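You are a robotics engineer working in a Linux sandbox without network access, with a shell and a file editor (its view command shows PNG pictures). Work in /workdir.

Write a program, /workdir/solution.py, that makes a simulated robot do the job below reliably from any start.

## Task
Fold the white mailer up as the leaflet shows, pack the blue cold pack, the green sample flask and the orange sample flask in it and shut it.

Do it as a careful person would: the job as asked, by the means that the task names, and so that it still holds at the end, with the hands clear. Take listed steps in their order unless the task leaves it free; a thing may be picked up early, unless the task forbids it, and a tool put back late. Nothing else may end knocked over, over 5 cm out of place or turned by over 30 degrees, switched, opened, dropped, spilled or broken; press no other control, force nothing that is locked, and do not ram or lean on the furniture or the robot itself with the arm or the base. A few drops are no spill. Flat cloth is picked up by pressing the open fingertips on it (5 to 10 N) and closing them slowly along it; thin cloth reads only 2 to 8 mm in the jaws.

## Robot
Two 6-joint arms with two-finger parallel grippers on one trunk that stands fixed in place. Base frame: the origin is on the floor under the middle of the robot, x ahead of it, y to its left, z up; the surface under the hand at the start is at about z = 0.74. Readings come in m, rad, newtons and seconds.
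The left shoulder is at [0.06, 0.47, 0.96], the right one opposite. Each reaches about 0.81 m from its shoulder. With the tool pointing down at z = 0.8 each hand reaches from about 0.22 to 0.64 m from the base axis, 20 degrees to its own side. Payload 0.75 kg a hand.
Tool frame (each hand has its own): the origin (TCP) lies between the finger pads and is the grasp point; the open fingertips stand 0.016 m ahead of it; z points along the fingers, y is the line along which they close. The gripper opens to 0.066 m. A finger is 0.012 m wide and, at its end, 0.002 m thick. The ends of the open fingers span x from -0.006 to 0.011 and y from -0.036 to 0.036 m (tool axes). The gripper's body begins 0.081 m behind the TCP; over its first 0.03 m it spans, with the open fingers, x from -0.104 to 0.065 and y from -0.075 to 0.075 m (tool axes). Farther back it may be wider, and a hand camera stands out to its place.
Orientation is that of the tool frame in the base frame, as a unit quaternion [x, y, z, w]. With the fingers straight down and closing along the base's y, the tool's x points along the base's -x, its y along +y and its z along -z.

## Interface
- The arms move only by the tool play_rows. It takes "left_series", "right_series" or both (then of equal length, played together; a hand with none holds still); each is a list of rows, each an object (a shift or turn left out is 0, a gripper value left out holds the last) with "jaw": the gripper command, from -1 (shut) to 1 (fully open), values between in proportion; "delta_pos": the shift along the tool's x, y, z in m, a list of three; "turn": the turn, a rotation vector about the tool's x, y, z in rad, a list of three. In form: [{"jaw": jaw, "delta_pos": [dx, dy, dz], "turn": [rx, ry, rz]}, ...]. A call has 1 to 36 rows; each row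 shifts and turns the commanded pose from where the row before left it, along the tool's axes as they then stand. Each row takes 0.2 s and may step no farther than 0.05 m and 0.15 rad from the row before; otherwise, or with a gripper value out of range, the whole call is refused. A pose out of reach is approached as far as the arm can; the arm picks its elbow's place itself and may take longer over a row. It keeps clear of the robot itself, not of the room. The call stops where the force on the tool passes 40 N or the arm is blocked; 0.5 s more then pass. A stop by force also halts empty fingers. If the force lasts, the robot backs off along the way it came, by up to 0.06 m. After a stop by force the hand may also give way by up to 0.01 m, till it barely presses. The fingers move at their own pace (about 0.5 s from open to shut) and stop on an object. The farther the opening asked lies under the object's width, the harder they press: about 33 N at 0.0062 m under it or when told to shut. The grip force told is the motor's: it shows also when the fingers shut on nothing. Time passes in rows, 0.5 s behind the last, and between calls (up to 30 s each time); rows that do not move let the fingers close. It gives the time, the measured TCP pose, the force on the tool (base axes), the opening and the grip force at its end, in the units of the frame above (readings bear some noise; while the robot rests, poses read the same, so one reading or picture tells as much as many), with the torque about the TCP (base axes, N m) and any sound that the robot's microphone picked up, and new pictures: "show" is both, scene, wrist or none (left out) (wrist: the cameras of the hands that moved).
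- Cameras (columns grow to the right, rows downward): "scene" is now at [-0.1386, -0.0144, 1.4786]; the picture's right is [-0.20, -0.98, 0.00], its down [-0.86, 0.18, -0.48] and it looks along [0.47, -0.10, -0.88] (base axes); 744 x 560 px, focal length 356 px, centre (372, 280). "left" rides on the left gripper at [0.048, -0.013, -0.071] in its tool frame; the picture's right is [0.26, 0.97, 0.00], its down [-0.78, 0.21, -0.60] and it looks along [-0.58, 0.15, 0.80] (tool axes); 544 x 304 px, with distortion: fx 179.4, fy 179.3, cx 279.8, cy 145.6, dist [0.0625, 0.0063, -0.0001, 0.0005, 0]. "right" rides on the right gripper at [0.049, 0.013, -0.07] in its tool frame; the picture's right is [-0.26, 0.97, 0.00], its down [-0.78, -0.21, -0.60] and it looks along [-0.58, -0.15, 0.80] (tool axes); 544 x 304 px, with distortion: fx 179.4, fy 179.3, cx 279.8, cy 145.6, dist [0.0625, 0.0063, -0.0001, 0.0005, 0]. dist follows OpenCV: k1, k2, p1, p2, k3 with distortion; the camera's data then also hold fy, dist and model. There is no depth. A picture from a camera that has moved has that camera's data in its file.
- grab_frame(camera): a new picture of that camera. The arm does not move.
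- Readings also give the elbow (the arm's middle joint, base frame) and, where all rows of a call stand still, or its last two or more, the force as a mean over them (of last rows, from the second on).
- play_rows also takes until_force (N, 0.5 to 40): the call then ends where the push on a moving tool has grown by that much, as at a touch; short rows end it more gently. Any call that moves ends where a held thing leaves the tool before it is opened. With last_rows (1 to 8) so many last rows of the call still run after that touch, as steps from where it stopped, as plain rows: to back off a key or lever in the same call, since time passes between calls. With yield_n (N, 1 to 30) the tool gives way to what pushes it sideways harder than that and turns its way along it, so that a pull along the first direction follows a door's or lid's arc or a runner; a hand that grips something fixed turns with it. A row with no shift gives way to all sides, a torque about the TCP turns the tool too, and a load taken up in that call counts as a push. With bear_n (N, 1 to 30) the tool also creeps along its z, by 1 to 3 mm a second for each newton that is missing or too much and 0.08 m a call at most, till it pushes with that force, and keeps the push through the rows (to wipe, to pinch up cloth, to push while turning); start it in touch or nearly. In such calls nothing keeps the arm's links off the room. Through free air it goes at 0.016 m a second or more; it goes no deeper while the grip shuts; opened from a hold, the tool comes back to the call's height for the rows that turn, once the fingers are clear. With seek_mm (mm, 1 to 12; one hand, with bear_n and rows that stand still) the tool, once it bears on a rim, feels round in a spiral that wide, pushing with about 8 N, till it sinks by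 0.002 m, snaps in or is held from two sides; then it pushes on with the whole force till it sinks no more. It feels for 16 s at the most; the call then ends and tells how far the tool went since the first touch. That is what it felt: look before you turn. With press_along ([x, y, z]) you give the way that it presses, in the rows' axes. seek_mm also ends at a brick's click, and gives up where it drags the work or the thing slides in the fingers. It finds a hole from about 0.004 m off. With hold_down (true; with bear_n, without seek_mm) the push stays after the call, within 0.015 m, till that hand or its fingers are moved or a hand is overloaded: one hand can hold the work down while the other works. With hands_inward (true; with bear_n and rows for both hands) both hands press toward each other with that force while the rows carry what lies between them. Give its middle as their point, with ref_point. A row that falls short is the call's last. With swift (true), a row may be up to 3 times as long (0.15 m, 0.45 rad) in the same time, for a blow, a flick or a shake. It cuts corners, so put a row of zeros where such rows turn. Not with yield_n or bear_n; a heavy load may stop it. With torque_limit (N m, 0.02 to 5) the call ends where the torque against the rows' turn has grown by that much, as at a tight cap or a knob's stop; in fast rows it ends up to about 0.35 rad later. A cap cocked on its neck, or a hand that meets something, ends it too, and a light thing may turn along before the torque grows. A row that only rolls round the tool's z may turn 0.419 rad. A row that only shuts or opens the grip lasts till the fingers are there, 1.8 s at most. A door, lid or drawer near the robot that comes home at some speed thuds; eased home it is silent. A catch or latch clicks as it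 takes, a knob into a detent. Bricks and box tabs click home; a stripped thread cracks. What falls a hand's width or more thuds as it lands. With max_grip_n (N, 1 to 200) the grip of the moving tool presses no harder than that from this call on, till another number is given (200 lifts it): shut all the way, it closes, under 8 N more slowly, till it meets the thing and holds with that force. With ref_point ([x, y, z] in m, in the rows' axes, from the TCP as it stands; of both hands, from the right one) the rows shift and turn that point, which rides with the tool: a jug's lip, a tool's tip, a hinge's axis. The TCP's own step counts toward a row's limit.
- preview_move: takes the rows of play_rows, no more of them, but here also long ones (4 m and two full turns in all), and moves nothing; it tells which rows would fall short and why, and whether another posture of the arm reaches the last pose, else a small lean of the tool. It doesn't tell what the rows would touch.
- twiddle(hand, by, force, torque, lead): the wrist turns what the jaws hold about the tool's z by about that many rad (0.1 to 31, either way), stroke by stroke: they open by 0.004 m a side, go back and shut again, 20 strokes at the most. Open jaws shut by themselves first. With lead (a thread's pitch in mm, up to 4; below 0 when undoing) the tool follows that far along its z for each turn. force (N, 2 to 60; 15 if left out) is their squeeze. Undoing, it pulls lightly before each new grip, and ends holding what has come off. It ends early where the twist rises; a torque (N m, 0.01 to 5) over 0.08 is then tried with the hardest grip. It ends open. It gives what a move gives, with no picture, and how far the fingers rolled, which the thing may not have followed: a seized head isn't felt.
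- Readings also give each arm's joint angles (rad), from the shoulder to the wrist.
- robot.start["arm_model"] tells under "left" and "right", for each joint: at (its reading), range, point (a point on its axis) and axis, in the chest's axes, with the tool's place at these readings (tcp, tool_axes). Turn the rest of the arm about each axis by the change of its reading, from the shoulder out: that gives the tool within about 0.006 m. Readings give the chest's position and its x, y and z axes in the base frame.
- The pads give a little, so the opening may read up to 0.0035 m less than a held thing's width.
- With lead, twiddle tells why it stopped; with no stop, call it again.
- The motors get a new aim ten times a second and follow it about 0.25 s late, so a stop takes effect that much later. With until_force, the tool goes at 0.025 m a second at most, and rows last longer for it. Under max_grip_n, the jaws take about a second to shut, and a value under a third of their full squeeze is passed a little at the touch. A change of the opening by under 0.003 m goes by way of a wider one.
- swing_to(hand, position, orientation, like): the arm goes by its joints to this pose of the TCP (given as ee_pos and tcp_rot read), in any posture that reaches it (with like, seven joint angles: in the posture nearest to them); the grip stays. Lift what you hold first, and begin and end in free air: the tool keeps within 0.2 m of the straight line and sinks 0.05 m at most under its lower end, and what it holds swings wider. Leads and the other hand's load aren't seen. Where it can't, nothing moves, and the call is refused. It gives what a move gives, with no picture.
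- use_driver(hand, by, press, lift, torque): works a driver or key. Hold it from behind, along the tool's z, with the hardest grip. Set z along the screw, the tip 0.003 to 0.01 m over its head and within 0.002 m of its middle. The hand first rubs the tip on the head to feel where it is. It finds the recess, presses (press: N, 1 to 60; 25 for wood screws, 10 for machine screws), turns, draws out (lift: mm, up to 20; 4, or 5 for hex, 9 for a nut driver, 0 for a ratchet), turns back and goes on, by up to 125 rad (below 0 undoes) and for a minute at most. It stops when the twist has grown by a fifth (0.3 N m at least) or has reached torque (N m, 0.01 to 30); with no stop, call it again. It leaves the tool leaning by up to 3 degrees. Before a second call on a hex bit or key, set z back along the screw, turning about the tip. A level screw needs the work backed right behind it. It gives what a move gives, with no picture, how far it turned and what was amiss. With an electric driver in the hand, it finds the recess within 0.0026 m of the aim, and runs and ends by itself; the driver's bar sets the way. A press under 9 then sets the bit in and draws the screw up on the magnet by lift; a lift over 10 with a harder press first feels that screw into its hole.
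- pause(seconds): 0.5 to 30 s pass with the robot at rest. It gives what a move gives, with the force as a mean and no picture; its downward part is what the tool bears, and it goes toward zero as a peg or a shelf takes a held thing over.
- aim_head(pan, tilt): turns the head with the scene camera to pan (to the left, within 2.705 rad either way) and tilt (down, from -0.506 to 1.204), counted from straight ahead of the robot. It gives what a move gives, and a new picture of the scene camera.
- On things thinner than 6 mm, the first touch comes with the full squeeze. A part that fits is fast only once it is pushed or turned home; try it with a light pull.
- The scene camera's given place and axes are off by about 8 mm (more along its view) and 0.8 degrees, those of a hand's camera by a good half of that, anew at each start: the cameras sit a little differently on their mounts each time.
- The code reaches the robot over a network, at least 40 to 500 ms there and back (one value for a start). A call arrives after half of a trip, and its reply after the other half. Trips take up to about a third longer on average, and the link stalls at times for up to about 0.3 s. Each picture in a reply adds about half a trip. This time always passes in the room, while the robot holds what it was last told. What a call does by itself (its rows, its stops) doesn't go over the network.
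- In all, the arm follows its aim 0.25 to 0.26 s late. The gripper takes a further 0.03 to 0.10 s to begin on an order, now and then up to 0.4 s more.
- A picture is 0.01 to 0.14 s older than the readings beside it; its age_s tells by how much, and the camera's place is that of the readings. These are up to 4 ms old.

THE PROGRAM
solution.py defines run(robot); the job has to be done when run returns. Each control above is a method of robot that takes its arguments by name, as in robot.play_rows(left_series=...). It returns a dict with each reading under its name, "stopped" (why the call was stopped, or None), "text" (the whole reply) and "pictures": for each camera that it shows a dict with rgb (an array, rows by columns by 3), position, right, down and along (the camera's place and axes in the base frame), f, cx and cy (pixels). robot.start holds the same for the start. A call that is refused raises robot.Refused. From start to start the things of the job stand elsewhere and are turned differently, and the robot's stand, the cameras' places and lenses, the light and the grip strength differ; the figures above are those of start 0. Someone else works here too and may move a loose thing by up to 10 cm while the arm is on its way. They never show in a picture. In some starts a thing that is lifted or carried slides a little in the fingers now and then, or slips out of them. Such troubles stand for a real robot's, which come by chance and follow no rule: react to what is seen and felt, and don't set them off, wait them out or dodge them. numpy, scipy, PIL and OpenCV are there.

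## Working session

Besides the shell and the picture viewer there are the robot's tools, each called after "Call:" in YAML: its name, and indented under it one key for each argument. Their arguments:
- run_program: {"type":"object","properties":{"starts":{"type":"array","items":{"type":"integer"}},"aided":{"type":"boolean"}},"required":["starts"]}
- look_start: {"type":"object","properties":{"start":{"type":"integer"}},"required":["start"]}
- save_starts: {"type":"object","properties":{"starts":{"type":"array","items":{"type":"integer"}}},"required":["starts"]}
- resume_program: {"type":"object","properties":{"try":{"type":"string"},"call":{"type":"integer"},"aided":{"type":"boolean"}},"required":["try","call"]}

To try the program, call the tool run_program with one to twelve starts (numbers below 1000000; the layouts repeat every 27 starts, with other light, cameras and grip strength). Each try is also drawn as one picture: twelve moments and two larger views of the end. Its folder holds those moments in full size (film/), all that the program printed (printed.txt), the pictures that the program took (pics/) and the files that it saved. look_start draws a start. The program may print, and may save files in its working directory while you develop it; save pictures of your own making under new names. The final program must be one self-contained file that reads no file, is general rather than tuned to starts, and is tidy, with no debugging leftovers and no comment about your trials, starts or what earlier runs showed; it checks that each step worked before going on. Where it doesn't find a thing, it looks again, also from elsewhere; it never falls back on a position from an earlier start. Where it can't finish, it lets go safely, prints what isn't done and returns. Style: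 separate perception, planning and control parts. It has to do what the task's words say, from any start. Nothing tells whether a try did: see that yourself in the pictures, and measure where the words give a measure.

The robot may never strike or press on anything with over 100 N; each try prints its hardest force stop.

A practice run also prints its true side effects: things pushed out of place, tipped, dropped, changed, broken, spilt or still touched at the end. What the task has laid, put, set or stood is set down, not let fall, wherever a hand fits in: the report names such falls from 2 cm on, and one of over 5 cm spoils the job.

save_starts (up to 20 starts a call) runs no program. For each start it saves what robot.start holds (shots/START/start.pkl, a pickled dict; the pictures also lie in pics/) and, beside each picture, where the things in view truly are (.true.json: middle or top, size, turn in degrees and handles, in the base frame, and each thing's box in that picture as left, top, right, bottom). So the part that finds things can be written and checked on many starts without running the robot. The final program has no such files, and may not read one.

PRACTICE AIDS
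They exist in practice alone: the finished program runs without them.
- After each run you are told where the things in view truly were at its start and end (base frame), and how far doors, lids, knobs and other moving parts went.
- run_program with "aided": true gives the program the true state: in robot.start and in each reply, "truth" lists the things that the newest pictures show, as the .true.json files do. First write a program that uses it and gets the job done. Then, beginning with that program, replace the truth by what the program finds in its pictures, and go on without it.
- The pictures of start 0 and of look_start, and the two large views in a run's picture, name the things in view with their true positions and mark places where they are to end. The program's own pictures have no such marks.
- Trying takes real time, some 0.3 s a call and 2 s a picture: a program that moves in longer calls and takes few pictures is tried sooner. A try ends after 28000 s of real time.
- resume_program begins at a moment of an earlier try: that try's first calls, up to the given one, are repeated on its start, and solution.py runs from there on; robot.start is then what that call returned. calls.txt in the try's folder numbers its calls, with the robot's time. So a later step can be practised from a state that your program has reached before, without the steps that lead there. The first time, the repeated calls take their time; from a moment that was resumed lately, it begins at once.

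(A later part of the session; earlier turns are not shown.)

```bash
cd /workdir && sed -n '430,$p' src/6_job.py
```

```text
    def fold_front(self):
        left, right = self.left, self.right
        if self.mailer.folds["front"] > 25:
            return self.take_front()
        self.take_handle()
        self.travel(right, over(self.place, 40, -240, 190, 60), OPEN)
        self.slide_by_handle(FRONT_PLACE)
        place = self.place
        above, *way_in = way_to_front(place)
        self.travel(right, over(place, -80, -170, 200, 90, 20), OPEN)
        left.line(tipped(FRONT_PLACE, 59, 25) @ handle_grip(FRONT_PLACE), 0.08)
        self.rig.follow(right, [[(above, OPEN)]], 0.15)
        self.check_grip(left)
        self.rig.follow(right, [[(pose, OPEN) for pose in way_in]], 0.15)
        self.loose = [*HANDLE_FOLDS, "back", "front"]
        self.pinch(right.wait(1, 33), "the front panel")
        for start, end in itertools.pairwise([(30, 25), (45, 18), (65, 10), (92, 0)]):
            for fold, tip in between(start, end, 4):
                right.line(front_grip(place, fold, tip))
                left.line(tipped(FRONT_PLACE, 59, tip) @ handle_grip(FRONT_PLACE))
                keep_in_step(left, right)
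            self.rig.act()
        self.expect({"front": 90})
        left.bear(-4 * Z)
        self.rig.act()
        right.wait(1, SHUT).line(front_grip(place, 92, lean=20), rows=6)
        self.rig.act(max_grip_n=4)
        self.pinch(right, "the front panel")
        self.let_go(left, 0.045)
        self.settle_front()

    def settle_front(self, slack=10):
        self.right.bear(-8 * Z, rows=2)
        self.rig.act()
        self.expect({"front": 90})
        self.look({"front": 5, "back": 6, "left inner": 15}, slack)
        self.check_grip(self.right)
        require(self.mailer.folds["front"] > 78, "the front wall does not stand")
        self.right.holds = FRONT_WALL

    def take_front(self):
        """Pinch the front wall, which has sprung back, and hold it upright again."""
        right = self.right
        if right.holds == FRONT_WALL:
            return
        if self.place[0] < FRONT_PLACE[0] - 0.025:
            self.draw_along((FRONT_PLACE[0], *self.place[1:]), ON_RIGHT_END)
            self.let_go(right)
        self.look({"front": 20})
        grip = sprung_front_grip(self.place, self.mailer.folds["front"])
        self.travel(right, shifted(grip, -0.06 * grip[:3, 2]), OPEN)
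        self.rig.follow(right, [[(grip, OPEN)], [(grip, 24)]], 0.08, rows=2)
        right.line(shifted(grip, (front_grip(self.place, 92, lean=20) - grip)[2, 3] * Z), jaw=SHUT, rows=4)
        self.pinch(right, "the front panel")
        self.settle_front(slack=20)

    def fold_ears(self, side):
        arm = self.arms[side]
        for stroke in EAR_STROKES[side]:
            start, strokes = ear_stroke(self.place, SIDES[side], *stroke)
            self.travel(arm, start, SHUT)
            self.rig.follow(arm, strokes)
            self.expect({f"{side} {'back' if stroke[0] > 0 else 'front'} ear": 75})

    def check_ears(self, side):
        ears = of_side(side, {"front ear": 25, "back ear": 25})
        self.look({**ears, "back": 6, f"{side} inner": 12})
        require(min(self.mailer.folds[ear] for ear in ears) > 40, f"a {side} ear is not folded in")

    def is_rolled(self, side):
        return self.mailer.folds[f"{side} top"] + self.mailer.folds[f"{side} inner"] > 75

    def roll_wall(self, side):
        """Roll a raised side wall over its ears and down. A finger that catches on its crease is lifted."""
        arm, sign = self.arms[side], SIDES[side]
        if self.is_rolled(side) and self.mailer.folds[f"{side} outer"] > 75:
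            return self.travel(arm, *wall_strokes(self.place, sign, WALL_STRADDLING)[0][0])
        self.rig.clicks = 0
        if self.is_rolled(side):
            rolling = wall_strokes(self.place, sign, WALL_ROLLING_AGAIN)
            self.travel(arm, *rolling[0][0])
        else:
            rolling = wall_strokes(self.place, sign, WALL_TIPPING[side] + WALL_ROLLING)
        for stroke in rolling + wall_strokes(self.place, sign, WALL_LOWERING):
            self.rig.follow(arm, [stroke], 0.06)
            for _ in range(4):
                if arm.goal[2, 3] > TABLE + 0.085 and arm.miss() > 10 * MM:
                    arm.shift(5 * MM * Z)
                    self.rig.act()
            require(arm.miss() < 18 * MM, f"the {side} wall does not roll over")
        self.expect(of_side(side, {"outer": 90, "top": 75, "inner": 85, "front ear": 90, "back ear": 90}))
        self.look({"back": 4})

    def lock_wall(self, side):
        """Squeeze a rolled wall shut and draw its inner panel down till the tabs click into the floor."""
        arm, sign, rig = self.arms[side], SIDES[side], self.rig
        rig.follow(arm, wall_strokes(self.place, sign, WALL_SEATING), 0.05)
        stroke, squeezes = 22 * MM * Z, [13, 17, 21, 25]
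        arm.wait(4, SHUT)
        rig.act(max_grip_n=5)
        for ease in (4, 4, 4, 6, 3, 4):
            if rig.clicks > 1:
                break
            if arm.width > 10.5 and squeezes:
                # The tabs have stuck on the floor short of their slots: lift them a little.
                arm.wait(1, SHUT).shift(stroke, speed=0.02)
                rig.act(max_grip_n=squeezes.pop(0))
                arm.wait(1, SHUT)
            else:
                arm.wait(2, 18).shift(stroke, speed=0.04)
                rig.act()
                arm.wait(4, SHUT)
            arm.shift(-stroke, speed=0.015)
            rig.act(max_grip_n=ease)
        arm.wait(2, 45).shift(0.09 * Z)
        rig.act(max_grip_n=FULL_GRIP)
        self.expect(of_side(side, FINISHED_WALL))
        self.check_wall(side)
        for v in (88.5, 86, 83.5):
            ridge = over(self.place, -5, sign * v, 77, 180)
            arm.line(shifted(ridge, 23 * MM * Z), jaw=SHUT).line(shifted(ridge, 9 * MM * Z), 0.05)
            rig.move(within=2)
            rig.press(arm.line(ridge, 0.03), 24)
            arm.bear(NONE).shift(0.03 * Z)
        rig.act()
        self.check_wall(side)
        require(rig.clicks, f"the {side} wall's tabs have not clicked home")

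    def check_wall(self, side):
        self.look(of_side(side, {"outer": 12, "top": 12, "inner": 12}))
        require(self.mailer.folds[f"{side} outer"] > 78, f"the {side} wall has sprung back")
        self.expect(of_side(side, FINISHED_WALL))

    def fold_left_wall(self):
        self.take_front()
        self.loose = ["front", "back", *of_side("left", FINISHED_WALL)]
        self.lean_front(0)
        self.rig.act()
        if self.is_rolled("left"):
            self.slide_by_front(LEFT_WALL_PLACE)
        else:
            self.raise_left_wall()
        self.lean_front(4)
        self.rig.act()
        self.roll_wall("left")
        self.lock_wall("left")

    def lean_front(self, degrees):
        """Queue the right hand's move to hold the front wall leaning out by so much, and the mailer down."""
        right, crease = self.right, axis(self.place, Y)
        lean = -np.degrees(gap(front_grip(self.place, 92, lean=20), right.goal)[3:] @ crease)
        right.line(about(spot(self.place, -59, 0, 1.5), crease, lean - degrees) @ right.goal, push=-8 * Z, rows=3)

    def raise_left_wall(self):
        """Fold the ears in and raise the wall; the front wall leans out meanwhile to lift its ear clear."""
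        left = self.left
        if self.mailer.folds["left outer"] < 30:
            self.slide_by_front(FRONT_PLACE)
            self.fold_ears("left")
            self.travel(left, *wall_strokes(self.place, 1, WALL_APPROACH)[0][0])
            self.check_ears("left")
            raising = wall_strokes(self.place, 1, WALL_APPROACH[1:] + WALL_RAISING + WALL_RAISED["left"])
        else:
            raising = wall_strokes(self.place, 1, WALL_RAISING[1:] + WALL_RAISED["left"])
            self.travel(left, *raising[0][0])
        self.lean_front(11)
        self.rig.follow(left, raising)
        self.lean_front(0)
        self.rig.act()
        self.expect(of_side("left", {"outer": 68, "top": 4, "inner": 22}))
        self.look(of_side("left", {"outer": 12, "top": 6, "inner": 15}))
        require(self.mailer.folds["left outer"] > 50, "the left wall did not rise")
        self.slide_by_front(LEFT_WALL_PLACE, left)
        self.rig.follow(left, back_righting(self.place))
        self.expect({"back": 88})
        self.look({"back": 5, "left outer": 12})

    def slide_by_front(self, to, *along):
        """Slide the mailer by its front wall, while the other hand may go along with it."""
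        right, push = self.right, self.right.push
        for _ in range(2):
            if close_to(self.place, to, 20, 6):
                return
            motion = moved(self.place, to)
            right.bear(0.4 * push)
            for arm in (right, *along):
                arm.wait(1 - len(arm.rows)).line(motion @ arm.goal, 0.06)
            right.bear(push)
            self.rig.act()
            self.check_grip(right)
            self.expect(place=to)
            self.look(slack=12)

    def take_wall(self, side):
        """Grip a finished side wall from above."""
        arm = self.arms[side]
        if arm.holds != f"the {side} wall":
            self.travel(arm, wall_grip(self.place, SIDES[side], 105), 40)
            self.look()
            arm.line(wall_grip(self.place, SIDES[side], 95)).line(wall_grip(self.place, SIDES[side]), 0.08)
            self.rig.move(within=3)
            self.pinch(arm, f"the {side} wall", 5, 14, force=20)

    def slide_by_wall(self, side, to, push=NONE):
        arm, grip = self.arms[side], wall_grip(to, SIDES[side])
        arm.shift(3 * MM * Z, push=NONE).line(shifted(grip, 3 * MM * Z), 0.09).line(grip, push=push)
        self.rig.act()
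        self.check_grip(arm, 5, 14)
        self.expect(place=to)
        self.look(slack=10)
        require(close_to(self.place, to, 20, 8), "the box has slipped in the fingers")

    def fold_right_wall(self):
        left, right = self.left, self.right
        self.take_wall("left")
        self.loose = list(of_side("right", FINISHED_WALL))
        if right.holds:
            self.let_go(right)
            self.travel(right, shifted(right.goal, 0.03 * Z - 0.1 * Y))
        if self.is_rolled("right"):
            self.slide_by_wall("left", RIGHT_WALL_PLACE, -5 * Z)
        else:
            self.raise_right_wall()
        self.roll_wall("right")
        self.lock_wall("right")
        self.expect({"front": 84, "back": 86.5})
        self.let_go(left, 0.07)
        self.rest(left)

    def raise_right_wall(self):
        """Fold the ears in and raise the wall; the left hand tips the box to let the fingers under it."""
        left, right = self.left, self.right
        if self.mailer.folds["right outer"] < 30:
            self.slide_by_wall("left", RIGHT_EARS_PLACE, -5 * Z)
            self.fold_ears("right")
            self.travel(right, *wall_strokes(RIGHT_WALL_PLACE, -1, WALL_APPROACH)[0][0])
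            self.slide_by_wall("left", RIGHT_WALL_PLACE)
            self.check_ears("right")
            level = left.goal
            left.line(about(spot(RIGHT_WALL_PLACE, 0, 95, 0), axis(RIGHT_WALL_PLACE, X), -8) @ level, rows=3)
            self.rig.act()
            self.rig.follow(right, wall_strokes(self.place, -1, WALL_APPROACH[1:]), 0.1)
            left.line(level, push=-5 * Z, rows=4)
            raising = wall_strokes(self.place, -1, WALL_RAISING + WALL_RAISED["right"])
        else:
            self.slide_by_wall("left", RIGHT_WALL_PLACE, -5 * Z)
            raising = wall_strokes(self.place, -1, WALL_RAISING[1:] + WALL_RAISED["right"])
            self.travel(right, *raising[0][0])
        self.rig.follow(right, raising)
        self.expect(of_side("right", {"outer": 82, "top": 3, "inner": 3}))
        self.look(of_side("right", {"outer": 12, "top": 12, "inner": 12}))
        require(self.mailer.folds["right outer"] > 60, "the right wall did not rise")

    def bring_box(self, to):
        self.look()
        if not close_to(self.place, to, 20, 8):
            self.take_wall("right")
            self.slide_by_wall("right", to)
            self.let_go(self.right, 0.08)

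    def pack(self, item):
        box_place, v, base = BERTHS[item]
        self.loose = ["lid"]
        self.bring_box(box_place)
        if item in self.handled and self.is_packed(item):
            return
        self.pick_up(item)
        try:
            self.set_in(item, v, base)
        except Trouble:
            self.put_down(item)
            raise
        require(self.is_packed(item), f"{item.name} is not in the box")

    def pick_up(self, item):
        right, near = self.right, None
        for _ in range(4):
            place = self.drag(item, PICKING[item], lambda place: self.space(right, OPEN).grasp(place) is not None, near)
            heading = self.space(right, OPEN).grasp(place)
            near, as_expected = self.confirm(right, item, place, hand_pose([*place[:2], TABLE + 18 * MM], heading))
            if as_expected:
                break
        require(as_expected, f"{item.name} is not where it seemed to be")
        grip = hand_pose([*near[:2], TABLE + 5 * MM], heading + wrap(near[2] - heading, 180))
        right.line(shifted(grip, 23 * MM * Z))
        self.rig.move(within=2)
        right.line(grip, 0.06)
        self.rig.act()
        self.handled.append(item)
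        self.pinch(right, item, item.width / MM - 6, item.width / MM + 4, force=15)

    def set_in(self, item, v, base):
        """Carry the held item low to the box, lift it over the wall and lower it till it lies."""
        right, width = self.right, item.width / MM
        self.look()
        beside = np.copysign(165, carry(inverse(self.mailer.pose()), right.tip)[1])
        right.shift(0.036 * Z, speed=0.05)
        self.travel(right, over(self.place, -12, beside, 42, 180))
        self.check_grip(right, width - 6, width + 4)
        self.look()
        right.line(over(self.place, -12, beside, 104, 180), 0.1).line(over(self.place, -2, v, 104, 180), 0.1)
        self.rig.move(within=2)
        self.check_grip(right, width - 6, width + 4)
        self.rig.lower(right, over(self.place, 1, v, base + 3, 180))
        self.check_grip(right, width - 6, width + 4)
        require(right.tip[2] < TABLE + 50 * MM, f"{item.name} does not go into the box")
        right.wait(2, width + 6).line(over(self.place, 1, v, 110, 180), 0.1)
        right.holds = None
        self.rig.act(max_grip_n=FULL_GRIP)

    def put_down(self, item):
        """Lay an item that is still in the fingers back on the table."""
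        right = self.right
        right.drop_rows()
        if right.width > item.width / MM / 2:
            down = hand_pose([*PICKING[item], TABLE + 4 * MM], 130)
            self.travel(right, shifted(down, 0.06 * Z))
            self.rig.lower(right, down)

    def is_packed(self, item):
        self.travel(self.right, over(self.place, -5, 20, 125, 180), OPEN)
        return shows_in_box(self.rig.view("right"), self.palettes["right"], item, self.mailer)

    def fold_wings(self):
        """Each wing is creased flat against the lid while the other hand holds the lid."""
        left, right = self.left, self.right
        self.loose = ["lid", "left wing", "right wing"]
        self.bring_box(LID_PLACE)
        grip = beside_lid(self.mailer, -1, 1.5, 70, SHUT, 60, 45)
        self.travel(right, shifted(grip, -0.085 * grip[:3, 2]), 50)
        self.look({"lid": 4})
        self.rig.follow(right, [[(beside_lid(self.mailer, -1, 1.5, 70, SHUT, 60, 45), 50)]], 0.1)
        self.pinch(right, "the lid", 1, 10)
        for side, sign in SIDES.items():
            arm = self.arms[side]
            if arm.holds:
                self.let_go(arm, 0.09)
            self.travel(arm, shifted(beside_lid(self.mailer, sign, *WING_SWEEP[0][0]), 0.02 * Z), SHUT)
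            self.look({"lid": 3})
            self.rig.follow(arm, wing_strokes(self.mailer, sign, WING_SWEEP))
            self.rig.follow(arm, wing_strokes(self.mailer, sign, WING_CREASE), 0.04)
            arm.holds = f"the {side} wing"
            self.expect({f"{side} wing": 172})
            self.check_grip(arm, 4.5, 12)
        for side in ("right", "left"):
            arm = self.arms[side]
            self.rig.follow(arm, wing_strokes(self.mailer, SIDES[side], WING_RELEASE), 0.06)
            arm.holds = None
            self.expect({f"{side} wing": 100})
            arm.shift(0.04 * SIDES[side] * Y)
            self.rig.move()

    def shut(self):
        left, right = self.left, self.right
        self.loose = ["lid", "flap"]
        if self.mailer.folds["lid"] < 62:
            self.tuck_flap()
        else:
            self.travel(right, shifted(tucking(self.mailer)[1][0][0][0], 0.04 * Z), OPEN)
        self.expect({"lid": 91, "flap": 88, "left wing": 92, "right wing": 92})
        self.rig.follow(right, tucking(self.mailer)[1], 0.06, rows=2)
        for force in (12, 19, 26):
            self.rig.press(right, force)
            home = right.tip[2] < TABLE + 85 * MM
            if home:
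                break
        right.bear(NONE).shift(0.06 * Z, speed=0.03)
        self.rig.act()
        self.rest(left, right)
        self.look({"lid": 15, "flap": 15})
        require(home and self.mailer.folds["lid"] > 84, "the lid does not go home")

    def tuck_flap(self):
        """Swing the lid down with its flap inside the front wall, while the left hand holds the box."""
        left, right = self.left, self.right
        self.travel(left, on_left_wall(self.place, 110), OPEN)
        self.look({"lid": 4, "flap": 6})
        left.line(on_left_wall(self.place, 86), 0.05)
        self.rig.move(within=2)
        self.rig.press(left.line(on_left_wall(self.place, 77), 0.03).bear(-8 * Z), 18)
        if self.mailer.folds["flap"] < 45:
            self.crease_flap()
        strokes = tucking(self.mailer)[0]
        self.travel(right, shifted(strokes[0][0][0], 0.03 * Z), OPEN)
        for stroke in strokes:
            self.rig.follow(right, [stroke], 0.06, rows=2)
            require(right.miss() < 20 * MM, "the lid catches on the box")
        left.bear(NONE).shift(0.05 * Z + 0.04 * Y)

    def crease_flap(self):
        right, mailer = self.right, self.mailer
        first = mailer.folds["flap"]
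        self.travel(right, shifted(flap_grip(mailer, first), axis(self.place, -0.13 * Y)), 50)
        self.rig.follow(right, [[(flap_grip(mailer, first), 50)]], 0.15)
        self.pinch(right, "the flap")
        for start, end in itertools.pairwise(np.linspace(first, 112, 4)):
            for fold in between(start, end, 4):
                force = np.interp(fold, (0, 20, 110), (0, 1.2, 3))
                right.line(flap_grip(mailer, fold), push=force * axis(self.place, X))
            self.rig.act()
        for fold in between(112, 58, 4):
            right.line(flap_grip(mailer, fold), push=NONE)
        self.rig.act()
        self.check_grip(right)
        right.wait(1, 30).line(flap_grip(mailer, 58, 85))
        right.holds = None
        self.rig.act()
        self.expect({"flap": 58})
        self.look({"lid": 3, "flap": 5})


def run(robot):
    Job(robot).run()
```

```bash
cd /workdir && cat src/5_plan.py
```

```text
# ----------------------------------------------------------------------------------------
# Planning
# ----------------------------------------------------------------------------------------

REST = {"left": hand_pose([0.32, 0.20, 0.96], -30), "right": hand_pose([0.36, -0.45, 0.95], 10)}

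# Poses from which the hands' cameras see the flat blank in widely different postures.
SURVEY_POSES = {
    "left": [hand_pose([0.33, -0.13, 0.86], 0, 40, -30), hand_pose([0.33, -0.02, 0.84], -20, 30, -100),
             hand_pose([0.38, 0.00, 0.87], -90), hand_pose([0.41, 0.03, 0.87], 180, 35, -20),
             hand_pose([0.50, -0.04, 0.85], 180, 30, -80)],
    "right": [hand_pose([0.42, -0.28, 0.85], -130, 35, 60), hand_pose([0.41, -0.38, 0.86], 20, 20, 80),
              hand_pose([0.32, -0.12, 0.86], 50, 10, -100), hand_pose([0.40, -0.36, 0.84], 110, 15, -60),
              hand_pose([0.50, -0.20, 0.86], 170, 5, 30)]}

# Poses from which the hands' cameras overlook the table.
LOOKOUTS = {"left": [hand_pose([0.36, 0.10, 0.95], -20), hand_pose([0.52, 0.08, 0.93], -90, 10, -40),
                     hand_pose([0.34, 0.05, 0.90], -140)],
            "right": [hand_pose([0.42, -0.50, 0.93], 10), hand_pose([0.54, -0.38, 0.93], 90, 10, 10),
                      hand_pose([0.32, -0.45, 0.90], 130)]}

# Where the mailer has to lie for each part of the work to be within the hands' reach.
BACK_PLACE = (0.303, -0.213, -6)
FRONT_PLACE = (0.362, -0.18, 0)
LEFT_WALL_PLACE = (0.305, -0.125, 0)
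RIGHT_EARS_PLACE = (0.345, -0.07, 18)
RIGHT_WALL_PLACE = (0.345, -0.06, 3)
PACKING_PLACE = (0.34, -0.28, 0)
LID_PLACE = (0.36, -0.08, 0)

# Where each item is out of the folding's way, and where the right hand can pick it up.
PARKING = {COLD_PACK: (0.415, 0.115), GREEN_FLASK: (0.52, 0.05), ORANGE_FLASK: (0.465, -0.47)}
PICKING = {COLD_PACK: (0.38, -0.02), GREEN_FLASK: (0.38, -0.02), ORANGE_FLASK: (0.47, -0.42)}

# Where the box stands while an item goes in, and the item's v and the height of its underside there.
BERTHS = {COLD_PACK: (PACKING_PLACE, -24, 3), GREEN_FLASK: (PACKING_PLACE, 31, 3), ORANGE_FLASK: (LID_PLACE, -23, 20)}


def spot(place, u, v, w):
    """A point given in mm in the mailer's frame."""
    return carry(on_table(place), np.array([u, v, w]) * MM)


def axis(place, way):
    return turn(Z, place[2]) @ way


def over(place, u, v, w, heading=0, lean=0, toward=0, point=TIP):
    """A hand's pose, with its point and its bearings given in the mailer's frame."""
    return hand_pose(spot(place, u, v, w), place[2] + heading, lean, place[2] + toward, point)


def on_panel(mailer, panel, position, fingers, jaws, point=TIP):
    """A hand's pose, with its point (mm) and the ways of its fingers and jaws given as in the flat blank."""
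    z = unit(fingers)
    y = unit(jaws - z * (jaws @ z))
    rotation = np.stack([np.cross(y, z), y, z], 1)
    return mailer.pose(panel) @ frame(np.array(position) * MM - rotation @ point, rotation)


def moved(place, to):
    """The motion that takes the mailer from one place to another."""
    return on_table(to) @ inverse(on_table(place))


def tipped(place, u, degrees):
    """The motion that tips the mailer about a line across it; its far end rises if degrees are negative."""
    return about(spot(place, u, 0, 0), axis(place, Y), degrees)


def leaning(shoulder, position, heading):
    """A hand's pose with its fingertips at a position, leaning as its reach and the robot's plate demand."""
    away = (position - shoulder)[:2]
    lean = np.interp(np.linalg.norm(away), (0.55, 0.60, 0.64, 0.67, 0.70, 0.725), (0, 10, 20, 30, 40, 48)) * unit(away)
    lean[0] -= np.interp(position[0], (0.2, 0.3), (35, 0))
    return hand_pose(position, heading, np.linalg.norm(lean), bearing(lean))


# Where fingertips press to draw the mailer along: u, v, the jaws' opening and the hand's heading.
ON_FLAT_BLANK = {"right": (15, -20, OPEN, 90), "left": (30, 205, SHUT, 0)}
ON_RIGHT_END = {"right": (-10, -200, SHUT, 170)}
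ON_BOTH_ENDS = {**ON_RIGHT_END, "left": (-15, 130, SHUT, 0)}


def pressing(shoulder, place, w, u, v, jaw, heading):
    """Shut fingers may lean as they press on the mailer; open ones stand upright, so that both touch."""
    position, heading = spot(place, u, v, w), place[2] + heading
    return leaning(shoulder, position, heading) if jaw == SHUT else hand_pose(position, heading)


# The blank's left end serves as a handle until the front wall stands.

HANDLE_FOLDS = {"left outer": 7, "left top": 14, "left inner": 35}


def bent_end(place, fold):
    return Mailer(place, {"left top": fold / 2, "left inner": fold / 2})


def at_left_end(place, fold, beyond, w):
    """The outer fingertip against the edge of the blank's left end, which it bends up by friction."""
    point = bent_end(place, fold).point(0, 248.5 + beyond, 0, "left inner") + w * MM * Z
    return hand_pose(point, place[2], 10, place[2] - 90, fingertip(1))


def under_left_end(place, v, w, lean):
    return over(place, 0, v, w, 0, lean, -90, fingertip(1))


def handle_grip(place, fold=50):
    return hand_pose(bent_end(place, fold).point(0, 223, 1.5, "left inner"), place[2], 90 - fold, place[2] - 90)


def under_lid(place, fold, aside=0):
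    """Shut fingers that sweep the back wall up from under the lid, with the hand beyond the right wing."""
    holds = [(15, 225, -50, -12, 1), (22, 226, -48, -12, 12), (32, 226, -46, -5, 24), (45, 226, -44, 10, 24),
             (60, 220, -42, 22, 24), (85, 192, -34, 38, 22), (105, 140, -24, 55, 22)]
    radius, v, slant, inward = blend(fold, holds)
    cos, sin = cos_sin(inward)
    mailer = Mailer(place, {"back": fold})
    jaws = mailer.pose("back")[:3, :3].T @ axis(place, -X)
    return on_panel(mailer, "back", (59 + radius, v - aside, -6), np.r_[-sin, cos * cos_sin(slant)], jaws)


def lid_sweep(place, first, last, strokes=3):
    return [[(under_lid(place, fold), SHUT) for fold in between(start, end, 18 // strokes)]
            for start, end in itertools.pairwise(np.linspace(first, last, strokes + 1))]


def on_floor(place, w):
    """Both open fingertips of the left hand on the floor, with the hand clear of the rising back wall."""
    return over(place, -15, 52, w, -74, 38, -74, TIP - 4 * MM * X)


def on_back_wall(place, fold):
    """Shut fingers that bend the back wall past upright, so that it stays up."""
    point = Mailer(place, {"back": fold}).point(125, -15, -2, "back")
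    return hand_pose(point, place[2] + 90, np.interp(fold, (110, 142), (45, 17)), place[2] + 180)


def front_grip(place, fold, tip=0, lean=0):
    """A pinch on the front wall, with the mailer tipped back by tip."""
    pinch = on_panel(Mailer(place, {"front": fold}), "front", (-101, -58, 1.5), np.r_[cos_sin(lean), 0], -Z)
    return tipped(place, 59, tip) @ pinch


def sprung_front_grip(place, fold):
    """The pinch on the upright front wall, set down to where that spot is when the wall has sprung back."""
    cos, sin = cos_sin(fold)
    return shifted(front_grip(place, 92, lean=20), axis(place, 42 * MM * np.array([-cos, 0, sin - 1])))


def way_to_front(place):
    """Open jaws pass behind the robot's plate and around the front wall of the tipped mailer."""
    grip = front_grip(place, 30, 25)
    lower = carry(grip, fingertip(1))
    v = carry(inverse(on_table(place)), lower)[1] / MM
    return [shifted(grip, spot(place, u, v, w) - lower) for u, w in ((-135, 130), (-125, 68), (-100, 62))] + [grip]


# An ear is pushed in by shut fingers. A stroke gives its wall (-1 front, 1 back), the ear's folds at the
# halts and on the way back, the way out as v and w, and then, by the ear's fold, the fingertips' height
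# and the hand's heading, lean and toward as for the left side.
FRONT_EAR = (-1, (-35, 90, 158), (122, 83), (60, 40), [(60, 28, -90, 32, -90), (140, 28, -90, 38, -90)])
EAR_STROKES = {
    "left": [FRONT_EAR,
             (1, (-55, 20, 98), (62,), (60, 40), [(0, 27, -95, 49, -96), (50, 27, -95, 49, -90)]),
             (1, (25, 100, 152), (120,), (10, 65), [(55, 42, -158, 34, -42), (100, 30, -158, 34, -42)])],
    "right": [(1, (-50, 20, 100, 160), (124, 85), (60, 40),
               [(-50, 29, -95, 53, -97), (20, 29, -94, 54, -96), (55, 29, -89, 54, -93),
                (100, 37, -82, 54, -90), (130, 37, -62, 52, -72), (158, 37, -48, 54, -63)]),
              FRONT_EAR]}


def ear_stroke(place, sign, wall, halts, way_back, way_out, holds):
    """The pose from which to begin pushing an ear in, and the strokes that do it and come back out."""
    def at(fold, radius=43, aside=(0, 0)):
        w, heading, lean, toward = blend(fold, holds)
        cos, sin = cos_sin(fold)
        u, v = 59 - radius * sin + 5 * cos, 90 + radius * cos + 5 * sin
        return over(place, wall * u, sign * (v + aside[0]), w + aside[1], sign * heading, lean, sign * toward)

    strokes = [[at(halts[0])]]
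    strokes += [[at(fold) for fold in between(a, b, (b - a) // 14 + 1)] for a, b in zip(halts, halts[1:])]
    strokes.append([at(fold, 48) for fold in way_back] + [at(way_back[-1], 48, way_out)])
    return at(halts[0], aside=(60, 40)), [[(pose, SHUT) for pose in stroke] for stroke in strokes]


# A side wall is raised and rolled over by the fingertip that ends up inside the box. A step gives that
# fingertip's v and w, the hand's lean inward, the jaws' opening and the hand's heading as for the right side.
WALL_APPROACH = [[(275, 130, 44, 0, 90)], [(275, 15, 48, 0, 90)], [(228, 15, 48, 0, 90)]]
WALL_RAISING = [[(215, 36, 46, 0, 90)], [(185, 52, 44, 0, 95)], [(160, 54, 42, 0, 100)],
                [(141, 55, 40, 0, 110)], [(123, 67, 36, 0, 130)]]
WALL_RAISED = {"left": [[(127, 95, 32, 0, 155)]], "right": [[(106, 74, 32, 0, 145)]]}
WALL_TIPPING = {"left": [[(108, 94, 25, 0, 165), (94, 91, 22, 30, 170)], [(80, 89, 20, 34, 175)]],
                "right": [[(108, 100, 25, 0, 165), (94, 99, 22, 30, 170)], [(80, 97, 20, 34, 175)]]}
WALL_ROLLING = [[(73, 81, 18, 32, 180)], [(75, 69, 12, 25, 180)], [(74, 55, 4, 23, 180)]]
WALL_ROLLING_AGAIN = [[(104, 125, 30, 66, 150)], [(104, 76, 30, 66, 150)], [(50, 78, 30, 66, 160)],
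                      [(50, 62, 20, 54, 172)], [(58, 46, 8, 40, 180)]]
WALL_LOWERING = [[(66, 36, 0, 31, 180)], [(60, 18, 0, 38, 180)]]
WALL_STRADDLING = [[(64, 110, -3, 46, 180)]]
WALL_SEATING = [[(64, 16, -3, 46, 180)]]


def wall_strokes(place, sign, strokes):
    return [[(over(place, -10, sign * v, w, -sign * heading, lean, -sign * 90, fingertip(sign, jaw)), jaw)
             for v, w, lean, jaw, heading in stroke] for stroke in strokes]


def back_righting(place):
    """One finger draws the back wall upright while the other keeps the left wall up."""
    strokes = [[(30, 152, 92, 45, 0), (100, 152, 100, 48, 66)], [(100, 110, 112, 50, 66)], [(53, 110, 112, 50, 66)],
               [(44, 110, 112, 50, 66)], [(66, 112, 112, 50, 66), (66, 156, 98, 45, 66)], [(0, 156, 92, 42, 0)]]
    return [[(over(place, u, v, w, -90, lean, -90, fingertip(1, jaw)), jaw) for u, v, w, lean, jaw in stroke]
            for stroke in strokes] + wall_strokes(place, 1, [[(128, 86, 30, 0, 155)]])


def wall_grip(place, sign, w=48):
    """A grip from above on a finished side wall."""
    return over(place, -12, sign * 89.5, w, 180)


def on_left_wall(place, w):
    """Both open fingertips on top of the left wall, with the hand clear of the lid's swing."""
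    return over(place, -5, 90, w, 90, 35, -90, TIP - 4 * MM * X)


# A wing is swept round by one finger and creased between both. A step gives that fingertip's way
# ahead of the lid and its v, and the jaws' opening.
WING_SWEEP = [[(-30, 185, 0), (-30, 130, 0)], [(0, 130, 0), (24, 121, 10)], [(39, 107, 40), (45, 88, 66)],
              [(43, 66, 66), (35, 48, 66)]]
WING_CREASE = [[(24, 44, 46), (12, 44, 22), (1.5, 44, 0)], [(1.5, 44, 0)] * 3]
WING_RELEASE = [[(22, 44, 44), (40, 55, 66), (45, 90, 66), (45, 150, 66)]]


def beside_lid(mailer, sign, ahead, v, jaw, height=50, lean=56):
    cos, sin = cos_sin(lean)
    return on_panel(mailer, "lid", (134 + height, sign * v, 1.5 + ahead), (-cos, -sign * sin, 0), -sign * Z,
                    fingertip(-sign, jaw))


def wing_strokes(mailer, sign, strokes):
    return [[(beside_lid(mailer, sign, *step), step[2]) for step in stroke] for stroke in strokes]


def flap_grip(mailer, fold, radius=33):
    cos, sin = cos_sin(10)
    return on_panel(mailer.with_folds({"flap": fold}), "flap", (249 + radius, -25, 1.5), (-cos, sin, 0), Z)


def tucking(mailer):
    """Strokes in which one finger keeps the flap bent as the other swings the lid down, and then shuts it."""
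    def tilted(tilt, flap=0):
        return mailer.with_folds({"back": 87, "lid": tilt + 3, "flap": flap})

    def on_lid(tilt, radius, off):
        return tilted(tilt).point(134 + radius, -30, 1.5 - off, "lid")

    def on_flap(tilt, flap, radius):
        return tilted(tilt, flap).point(249 + radius, -30, -0.5, "flap")

    def jaws(lean):
        return axis(mailer.place, np.insert(cos_sin(lean), 1, 0)) * OPENING

    def span(front, rear):
        way = axis(-mailer.place, rear - front)
        pose = hand_pose((front + rear) / 2, mailer.place[2] + 90, bearing(way[::2]), mailer.place[2])
        return [(pose, np.linalg.norm(way) / MM)]

    now = mailer.folds["back"] + mailer.folds["lid"] - 90
    leading = [span(on_flap(tilt, flap, 50), on_flap(tilt, flap, 50) + jaws(lean))
               for tilt, flap, lean in ((now, mailer.folds["flap"], 0), (12, 68, -5), (28, 78, -8)) if tilt >= now]
    bending = [span(on_flap(tilt, flap, 48), on_lid(tilt, radius, 1))
               for tilt, flap, radius in ((40, 90, 83), (46, 106, 82), (56, 108, 82), (68, 108, 82)) if tilt >= now]
    letting, *shutting = [span(on_lid(tilt, radius, 2) - jaws(lean), on_lid(tilt, radius, 2))
                          for tilt, radius, lean in ((70, 84, 25), (80, 92, -8), (90, 92, -8))]
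    return leading + bending + [letting], shutting


def surface(parts):
    """Points all over convex parts."""
    shares = np.linspace(0.2, 0.8, 4)[:, None, None]
    pairs = np.array([pair for part in parts for pair in itertools.combinations(part, 2)])
    return np.vstack([*parts, *(shares * pairs[:, 0] + (1 - shares) * pairs[:, 1])])


class Space:
    """The room that is left to one hand among the table, the robot, the mailer and the other hand."""

    WANTED, AMPLE = 0.025, 0.04

    def __init__(self, arm, other, mailer, jaw):
        load = [block((-46, 54), (-28, 28), (-6, 14))] if arm.holds in ITEMS else []
        self.arm, self.mailer, self.body = arm, mailer, surface(hand_parts(np.eye(4), jaw) + load)
        self.other = spatial.cKDTree(surface(other.parts()))
        corners = {panel: mailer.corners(panel) for panel in PANELS} if mailer else {}
        self.bounds = {panel: (at.min(0) - self.AMPLE, at.max(0) + self.AMPLE) for panel, at in corners.items()}

    def room(self, pose):
        """How far the hand at a pose is from the mailer, the robot's plate and the other arm, if not amply."""
        points = carry(pose, self.body)
        least, most = points.min(0), points.max(0)
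        rooms = [self.AMPLE, np.maximum(points[:, 0] - PLATE[-1, 0], points[:, 2] - PLATE[-1, 2]).min(),
                 self.other.query(points[::5], distance_upper_bound=0.06)[0].min() - 0.015]
        rooms += [self.mailer.distance(panel, points).min() for panel, (low, high) in self.bounds.items()
                  if (least < high).all() and (most > low).all()]
        return min(rooms)

    def _rooms(self, pose):
        """The room beside the hand, and that beyond an item's height under it."""
        return np.array([self.room(pose), carry(pose, self.body)[:, 2].min() - TABLE - 0.01])

    def _lack(self, start, end, ends, too_much=np.inf):
        """By how much the room falls short on a swing. It need only grow with the way from the route's ends."""
        worst, path = 0, np.linspace(start, end, int(abs(end - start).max() / 0.05) + 3)
        for q in itertools.chain(path[2::3], path[1::3], path[::3]):
            pose = self.arm.chain.true_pose(q)
            wanted = np.min([rooms - 4 * MM + 0.1 * np.linalg.norm(pose[:3, 3] - at) for at, rooms in ends], 0)
            worst = max(worst, *(np.minimum(wanted, self.WANTED) - self._rooms(pose)))
            if worst >= too_much:
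                break
        return worst

    def route(self, pose):
        """The joint angles by way of which the hand swings to a pose: the shortest way with room enough."""
        chain, side = self.arm.chain, SIDES[self.arm.hand] * Y
        start, end = self.arm.goal_q, chain.posture(pose)
        require(end is not None, f"the {self.arm.hand} hand cannot reach {pose[:3, 3].round(3)}")

        def ways_out(q):
            here = chain.true_pose(q)
            shifts = (-0.07 * here[:3, 2], 0.07 * Z, 0.09 * side + 0.03 * Z, 0.03 * Z - 0.05 * X, 0.15 * Z,
                      0.12 * Z - 0.08 * X, 0.16 * side + 0.12 * Z)
            tries = [chain.joints(shifted(here, by), q) for by in shifts]
            return [q] + [out for out, miss in tries if miss < MM and out[4] > 0.2]

        def length(way):
            return np.linalg.norm(np.diff(way, axis=0) * [1, 1, 0.7, 0.3, 0.4, 0.2], axis=1).sum()

        ends = [(at[:3, 3], self._rooms(at)) for at in (self.arm.goal, pose)]
        middles = [[], [chain.posture(REST[self.arm.hand])], [chain.posture(shifted(REST[self.arm.hand], 0.09 * Z))]]
        ways = [[start, out, *middle, back, end] for out, middle, back
                in itertools.product(ways_out(start), middles, ways_out(end))]
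        ways.sort(key=length)
        for allowed in np.array([1, 6, 12, 18, 24, np.inf]) * MM:
            clear = {}
            for way in ways:
                legs = {(id(a), id(b)): (a, b) for a, b in zip(way, way[1:]) if a is not b}
                for key, leg in legs.items():
                    if key not in clear and all(clear.get(other, True) for other in legs):
                        clear[key] = self._lack(*leg, ends, allowed) < allowed
                if all(clear.get(key) for key in legs):
                    return [b for _, b in legs.values()]

    def grasp(self, place):
        """The heading with which the hand best comes down over an item, or None if it cannot."""
        def merit(heading):
            poses = [hand_pose([*place[:2], TABLE + w * MM], heading) for w in (5, 50, 100)]
            if any(self.arm.chain.posture(pose) is None for pose in poses) or min(map(self.room, poses)) < 0.015:
                return -np.inf
            return -abs(wrap(heading - 130))

        heading = max((place[2], place[2] + 180), key=merit)
        return heading if np.isfinite(merit(heading)) and place[0] > PLATE[-1, 0] + 0.1 else None

    def drag(self, start, end):
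        """The poses in which two fingertips on an item begin and end drawing it toward end, or None."""
        shoulder = self.arm.chain.shoulder
        away = bearing(start - shoulder[:2])
        for share in (1, 0.7, 0.4):
            ways = []
            for twist in (0, 45, -45, 90, -90, 135, -135):
                poses = [leaning(shoulder, np.r_[position, TABLE + 18 * MM], away + twist)
                         for position in (start, start + share * (end - start))]
                if all(self.arm.chain.posture(pose) is not None for pose in poses):
                    room = min(self.room(shifted(pose, lift * Z)) for pose in poses for lift in (0, 0.04))
                    ways.append((min(room, 0.03) - abs(twist) * MM / 20, poses))
            if ways:
                return max(ways, key=lambda way: way[0])[1]
        return None


def in_the_way(item, place, mailer):
    """Whether an item lies where the blank or a hand has to pass during the folding."""
    points = surface(item.bodies(place))
    blanks = [Mailer(passing) for passing in np.linspace(mailer.place, BACK_PLACE, 3)]
    if min(blank.distance(panel, points).min() for blank in blanks for panel in PANELS) < 0.02:
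        return True
    lanes = [(FRONT_PLACE, (-65, 0), (65, 255)), (FRONT_PLACE, (-70, 250), (22, 320)),
             (BACK_PLACE, (235, -260), (315, 0))]
    for origin, low, high in lanes:
        local = carry(inverse(on_table(origin)), points)[:, :2] / MM
        if ((local > low) & (local < high)).all(1).any():
            return True
    return False
```

```bash
cd /workdir && cat src/4_ctrl.py; awk '/step 8/,/step 10/' runs/116_start76/log.txt | cut -c1-170 | head -50; grep -iv "^ #\|^L \|^I \|^S \|route" runs/116_start69/printed.txt | tail -20 | cut -c1-250
```

```text
# ----------------------------------------------------------------------------------------
# Control
# ----------------------------------------------------------------------------------------

ROW_TIME = 0.2
SHUT, OPEN, FULL_GRIP = 0, 66, 200
ROW_SHIFT, ROW_TURN, ROWS_PER_CALL = 0.042, 0.135, 36
DOWN = np.diag([-1.0, 1.0, -1.0])
TIP = np.array([0.004, 0, 0.017])


def hand_pose(position, heading=0, lean=0, toward=0, point=TIP):
    """The tool's pose with its point at a position.

    The hand's camera looks along the bearing heading and the jaws close across it; the
    fingers lean from straight down toward the bearing toward.
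    """
    rotation = turn(turn(Z, toward) @ -Y, lean) @ turn(Z, heading) @ DOWN
    return frame(position - rotation @ point, rotation)


def fingertip(side, width=OPEN):
    """One fingertip in the tool's frame, with the jaws so many mm apart."""
    return TIP + side * width * MM / 2 * Y


def jaw_command(width):
    return float(np.clip(2 * width * MM / OPENING - 1, -1, 1))


class Arm:
    """One arm: where it is, where it is meant to go, and the rows queued for it.

    The joints are soft and have friction. So the motors are aimed ahead of the goal: by the
    friction's dead band in the direction of travel, and by the give that yields a wanted push.
    Openings of the jaws are given in mm.
    """

    STIFFNESS = np.array([43, 265, 227, 10.4, 37, 10.4])
    DEAD_BAND = np.array([5, 10, 6, 2, 2, 4]) * 1e-3

    def __init__(self, hand, start):
        self.hand, self.chain = hand, Chain(start, hand)
        self.pushing_point, self.holds = TIP, None
        self.take(start)
        self.resync()

    def take(self, reply):
        rotation = Rotation.from_quat(reply[self.hand + "_tcp_rot"]).as_matrix()
        self.read = frame(reply[self.hand + "_ee_pos"], rotation)
        self.q = self.chain.read_joints(self.read, np.array(reply[self.hand + "_joint angles"])[Chain.JOINTS])
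        self.force = np.array(reply[self.hand + "_ft_force"])
        self.width = reply[self.hand + "_grip_width"] / MM

    def resync(self):
        """Take the place where the arm has got to as its goal and as the motors' aim."""
        self.sent_q = self.aim_q = self.goal_q = self.q
        self.lead, self.push, self.rows = np.zeros(6), np.zeros(3), []

    def drop_rows(self):
        """Forget the queued rows, and take the place where the arm has got to as its goal."""
        self.rows, self.goal_q, self.aim_q = [], self.q, self.sent_q
        self.lead, self.push = np.zeros(6), np.zeros(3)

    @property
    def pose(self):
        return self.chain.true_pose(self.q)

    @property
    def tip(self):
        return carry(self.pose, TIP)

    @property
    def goal(self):
        return self.chain.true_pose(self.goal_q)

    def _step(self, q, jaw=None):
        """Queue one step of the goal; it takes more than one row only where one is too short."""
        self.lead = np.clip(self.lead + 3 * (q - self.goal_q), -self.DEAD_BAND, self.DEAD_BAND)
        self.goal_q = q
        pose, jacobian, _ = self.chain.links(q)
        wrench = np.r_[self.push, np.cross(pose[:3, :3] @ self.pushing_point, self.push)]
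        start, end = self.aim_q, q + self.lead + jacobian.T @ wrench / self.STIFFNESS
        step = gap(self.chain.read_pose(start), self.chain.read_pose(end))
        count = int(max(np.linalg.norm(step[:3]) / 0.048, np.linalg.norm(step[3:]) / 0.146)) + 1
        self.rows += [(start + share * (end - start), jaw) for share in np.arange(1, count + 1) / count]
        self.aim_q = end

    def send(self, count):
        """The first queued rows in the robot's form, as steps from the motors' last aim."""
        series = []
        for aim_q, jaw in self.rows[:count]:
            while True:
                step = inverse(self.chain.read_pose(self.sent_q)) @ self.chain.read_pose(aim_q)
                shift, rotation = step[:3, 3], to_rotvec(step[:3, :3])
                if np.linalg.norm(shift) < 0.0495 and np.linalg.norm(rotation) < 0.149:
                    break
                aim_q = 0.9 * aim_q + 0.1 * self.sent_q
            self.sent_q = aim_q
            series.append({"delta_pos": shift.tolist(), "turn": rotation.tolist(),
                           **({} if jaw is None else {"jaw": jaw_command(jaw)})})
        return series

    def line(self, pose, speed=0.15, jaw=None, push=None, rows=1):
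        """Queue a straight move of the tool, along which its push changes to the given force."""
        start, first_push = self.goal, self.push
        step = gap(start, pose)
        length, angle = np.linalg.norm(step.reshape(2, 3), axis=1)
        count = int(np.ceil(max(length / (speed * ROW_TIME), angle / ROW_TURN, rows)))
        for share in np.arange(1, count + 1) / count:
            q, miss = self.chain.joints(nudged(start, share * step), self.goal_q)
            require(miss < 3 * MM, f"the {self.hand} hand cannot reach {pose[:3, 3].round(3)}")
            if push is not None:
                self.push = first_push + share * (push - first_push)
            self._step(q, jaw)
        return self

    def shift(self, by, **how):
        return self.line(shifted(self.goal, by), **how)

    def bear(self, push, rows=1):
        return self.line(self.goal, push=push, rows=rows)

    def swing(self, end, jaw=None):
        """Queue a move by the joints, through free air, to the joint angles end; at half the pace with a load."""
        path = np.linspace(self.goal_q, end, 25)
        poses = [self.chain.read_pose(q) for q in path]
        steps = np.array([gap(a, b) for a, b in zip(poses, poses[1:])])
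        rows = (np.linalg.norm(steps.reshape(-1, 2, 3), axis=2) / [ROW_SHIFT, ROW_TURN]).max(1)
        rows = np.r_[0, np.cumsum(rows + 1e-6)] * (2 if self.holds else 1)
        for at in np.linspace(0, rows[-1], int(rows[-1]) + 2)[1:]:
            self._step(np.array([np.interp(at, rows, joint) for joint in path.T]), jaw)
        return self

    def wait(self, rows=1, jaw=None):
        self.rows += [(self.aim_q, jaw)] * rows
        return self

    def learn(self, share):
        """Put a share of what the last free move fell short by down to the motors' aim."""
        self.sent_q = self.aim_q = self.aim_q - share * (self.goal_q - self.q)
        self.lead = np.clip(self.lead + 3 * (self.goal_q - self.q), -self.DEAD_BAND, self.DEAD_BAND)

    def miss(self):
        return np.linalg.norm(self.tip - carry(self.goal, TIP))

    def parts(self):
        return self.chain.parts(self.q, self.width)


def keep_in_step(*arms):
    count = max(len(arm.rows) for arm in arms)
    for arm in arms:
        arm.wait(count - len(arm.rows))


class Rig:
    """Both arms and the cameras."""

    def __init__(self, robot):
        self.robot, self.clicks = robot, 0
        self.arms = {hand: Arm(hand, robot.start) for hand in HANDS}
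        pictures = robot.start["pictures"]
        self.mounts = {hand: find_mount(pictures[hand], inverse(arm.read) @ told_pose(pictures[hand]))
                       for hand, arm in self.arms.items()}
        self.scene_pose = told_pose(pictures["scene"])

    def _send(self, arms, options):
        aims = [arm.sent_q for arm in arms]
        series = {arm.hand + "_series": arm.send(ROWS_PER_CALL) for arm in arms}
        try:
            reply = self.robot.play_rows(**series, **options)
        except self.robot.Refused as refusal:
            for arm, aim in zip(arms, aims):
                arm.sent_q = aim
            raise Trouble(f"a move was refused ({refusal})") from refusal
        self.clicks += reply["text"].count("click")
        for arm in self.arms.values():
            arm.take(reply)
        return reply

    def play(self, **options):
        """Play the queued rows of both arms. Returns why they were stopped, or None."""
        moving = [arm for arm in self.arms.values() if arm.rows]
        keep_in_step(*moving)
        for _ in range(len(moving[0].rows) + 8):
            reply = self._send(moving, options)
            stopped, done = reply["stopped"], ROWS_PER_CALL
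            short = re.search(r"(left|right) hand out of reach\D*(\d+)", reply["text"])
            if stopped and ("left the tool" not in stopped or any(arm.holds in ITEMS for arm in moving)):
                break
            if stopped:
                # Card that springs off the fingers ends a call too, and slackens both arms: go on from there.
                done = int(re.search(r"row (\d+)", stopped)[1]) - 1
                for arm in self.arms.values():
                    arm.sent_q = arm.q
                    arm.wait()
                    if arm not in moving:
                        self._send([arm.wait()], {})
                        arm.rows = []
            elif short:
                done = int(short[2])
                for arm in moving:
                    arm.sent_q = arm.q if arm.hand == short[1] else arm.rows[done - 1][0]
            for arm in moving:
                arm.rows = arm.rows[done:]
            if not moving[0].rows:
                return None
        for arm in self.arms.values():
            arm.resync()
        return stopped

    def act(self, **options):
        """Play rows that nothing should stop."""
        stopped = self.play(**options)
        require(not stopped, f"a move was {stopped}")

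    def move(self, within=None):
        """Play rows that lead through free air; within is how many mm the fingertips may miss by."""
        moving = [arm for arm in self.arms.values() if arm.rows]
        for _ in range(4):
            self.act()
            off = [arm for arm in moving if within and arm.miss() > within * MM]
            for arm in moving:
                arm.learn(0.9 if arm in off else 0.3)
            if not off:
                return
            moving = [arm.shift(NONE) for arm in off]
        self.act()

    def press(self, arm, force, within=3):
        """Play the queued rows, then have an arm bear down with a force."""
        for _ in range(4):
            if not arm.rows:
                if abs(force - arm.force[2]) < within:
                    return
                arm.bear(arm.push - np.clip(0.85 * (force - arm.force[2]), -12, 12) * Z)
            self.act()

    def follow(self, arm, strokes, speed=0.08, rows=1):
        """Lead a hand along strokes, with a halt after each. A stroke is a list of poses with openings."""
        for stroke in strokes:
            for pose, jaw in stroke:
                arm.line(pose, speed, jaw, rows=rows)
            self.act()

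    def lower(self, arm, pose):
        """Lower a hand to a pose, or only till it touches down. A true touch is felt twice at one height."""
        for _ in range(4):
            height = arm.tip[2]
            arm.line(pose, 0.025)
            if not self.play(until_force=10) or height - arm.tip[2] < 3 * MM:
                return

    def view(self, camera):
        pose = self.scene_pose if camera == "scene" else self.arms[camera].pose @ self.mounts[camera]
        reply = self.robot.grab_frame(camera=camera)
        self.clicks += reply["text"].count("click")
        return View(reply["pictures"][camera], pose)
S ck#330 t478 real 436 step 8: pack the green sample flask
L #331 t478 pack>bring_box (340 -278 -0.3) err (2 -1 0.1) mis 0.001 |
I #332 green ['scene'] (586 -70 289.0) true (583 -65 -66.8) 0
  route confirm>travel right legs 3 lack 0 ends [27, 40] 0.2s
 #333 confirm>travel R28 [219 184 70] e[-2 -7 -8] F[-11 -7 2] w65.9 
I #334 green ['right'] (584 -65 293.3) true (583 -65 -66.8) 0
 #335 pick_up>drag R3 [239 210 20] e[-3 -3 -6] F[-13 -12 3] w27.9 
 #336 pick_up>drag R1 [241 214 22] e[-1 1 -4] F[-2 0 -2] w27.9 
 #337 pick_up>drag R1 [243 214 23] e[1 1 -3] F[16 11 -5] w27.9 
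 #338 pick_up>drag R3 [242 213 19] e[0 0 1] F[6 5 6] w27.9 
 #339 pick_up>drag R17 [39 257 76] e[1 -1 -2] F[0 0 -5] w27.9 
  route rest>travel right legs 3 lack 0 ends [40, 40] 0.1s
 #340 rest>travel R19 [17 -172 209] e[-3 0 -1] F[2 2 4] w66.0 
I #341 green ['scene'] (406 -32 285.2) true (402 -28 -67.8) 0
  route confirm>travel right legs 3 lack 0 ends [40, 10] 0.1s
 #342 confirm>travel R23 [71 219 78] e[-1 2 0] F[1 2 2] w66.0 
I #343 green ['right'] (402 -29 292.5) true (402 -28 -67.8) 0
 #344 pack>pick_up R3 [63 246 27] e[2 -3 -1] F[-10 -12 2] w66.0 
 #345 pack>pick_up R1 [63 248 28] e[2 -1 0] F[-10 -13 2] w66.0 
 #346 pack>pick_up R1 [61 250 28] e[0 1 0] F[5 6 2] w66.0 
 #347 pack>pick_up R2 [61 250 6] e[0 1 1] F[0 1 3] w66.0 
 #348 pick_up>pinch R2 [60 250 3] e[-1 1 -2] F[6 7 5] w44.3 
L #349 t510 pack>set_in (340 -277 -0.3) err (2 -1 0.1) mis 0.003 |
  route set_in>travel right legs 2 lack 0 ends [39, 22] 0.1s
 #350 set_in>travel R26 [11 247 71] e[23 82 29] F[-8 -12 0] w14.1  !! stopped in row 9 (right hand): the held thing left the tool; the commanded pose is now the measured 
T #350 TROUBLE pack>set_in>travel: a move was stopped in row 9 (right hand): the held thing left the tool; the commanded pose is now the measured one
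 #351 stand_clear>let_go L4 [-23 481 278] e[0 0 -2] F[0 -1 -5] w65.6 
 #352 rest>travel L3 [-22 477 220] e[0 0 0] F[2 0 3] w65.6 
 #353 stand_clear>let_go R4 [11 246 123] e[0 -1 -8] F[0 -1 -6] w24.8 
  route rest>travel right legs 3 lack 0 ends [29, 40] 0.1s
 #354 rest>travel R24 [17 -173 205] e[-4 0 -5] F[2 -1 4] w65.9 
L #355 t522  (341 -278 -0.3) err (3 -1 -0.0) lid=-7/-8 mis 0.001 |
L #356 t522 pack>bring_box (341 -278 -0.3) err (3 -1 0.0) mis 0.0 |
  route is_packed>travel right legs 2 lack 0 ends [40, 33] 0.1s
 #357 is_packed>travel R29 [-7 22 123] e[-2 2 -2] F[2 0 4] w65.9 
I #359 green ['scene'] (408 -30 299.8) true (403 -29 -63.8) 0
  route confirm>travel right legs 3 lack 0 ends [33, 13] 0.1s
 #360 confirm>travel R15 [83 221 73] e[2 -1 -5] F[-5 -5 1] w65.9 
I #361 green ['right'] (403 -31 297.4) true (403 -29 -63.8) 0
 #362 pack>pick_up R2 [56 249 26] e[-4 2 -2] F[-8 -11 2] w65.9 
 #363 pack>pick_up R1 [63 244 28] e[3 -3 0] F[-10 -12 1] w65.9 
 #364 pack>pick_up R1 [59 248 26] e[-1 1 -2] F[8 10 -2] w65.9 
 #365 pack>pick_up R1 [59 247 26] e[-1 0 -2] F[11 15 -6] w65.9 
 #366 pack>pick_up R1 [61 245 27] e[1 -2 -1] F[5 6 -5] w65.9 
 #367 pack>pick_up R2 [62 247 9] e[2 0 4] F[0 0 3] w65.9 
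 #368 pick_up>pinch R2 [61 245 7] e[1 -2 2] F[-7 -9 3] w44.5 
L #369 t541 pack>set_in (340 -277 -0.6) err (1 -1 -0.2) mis 0.001 |
  route set_in>travel right legs 2 lack 0 ends [37, 24] 0.1s
 #370 set_in>travel R24 [-11 165 44] e[1 0 2] F[7 9 -4] w44.5 
L #371 t547 pack>set_in (340 -278 -0.7) err (1 -1 -0.3) mis 0.001 |
FAILED fold the lid's wings the right hand has no proper hold of the right wing
```

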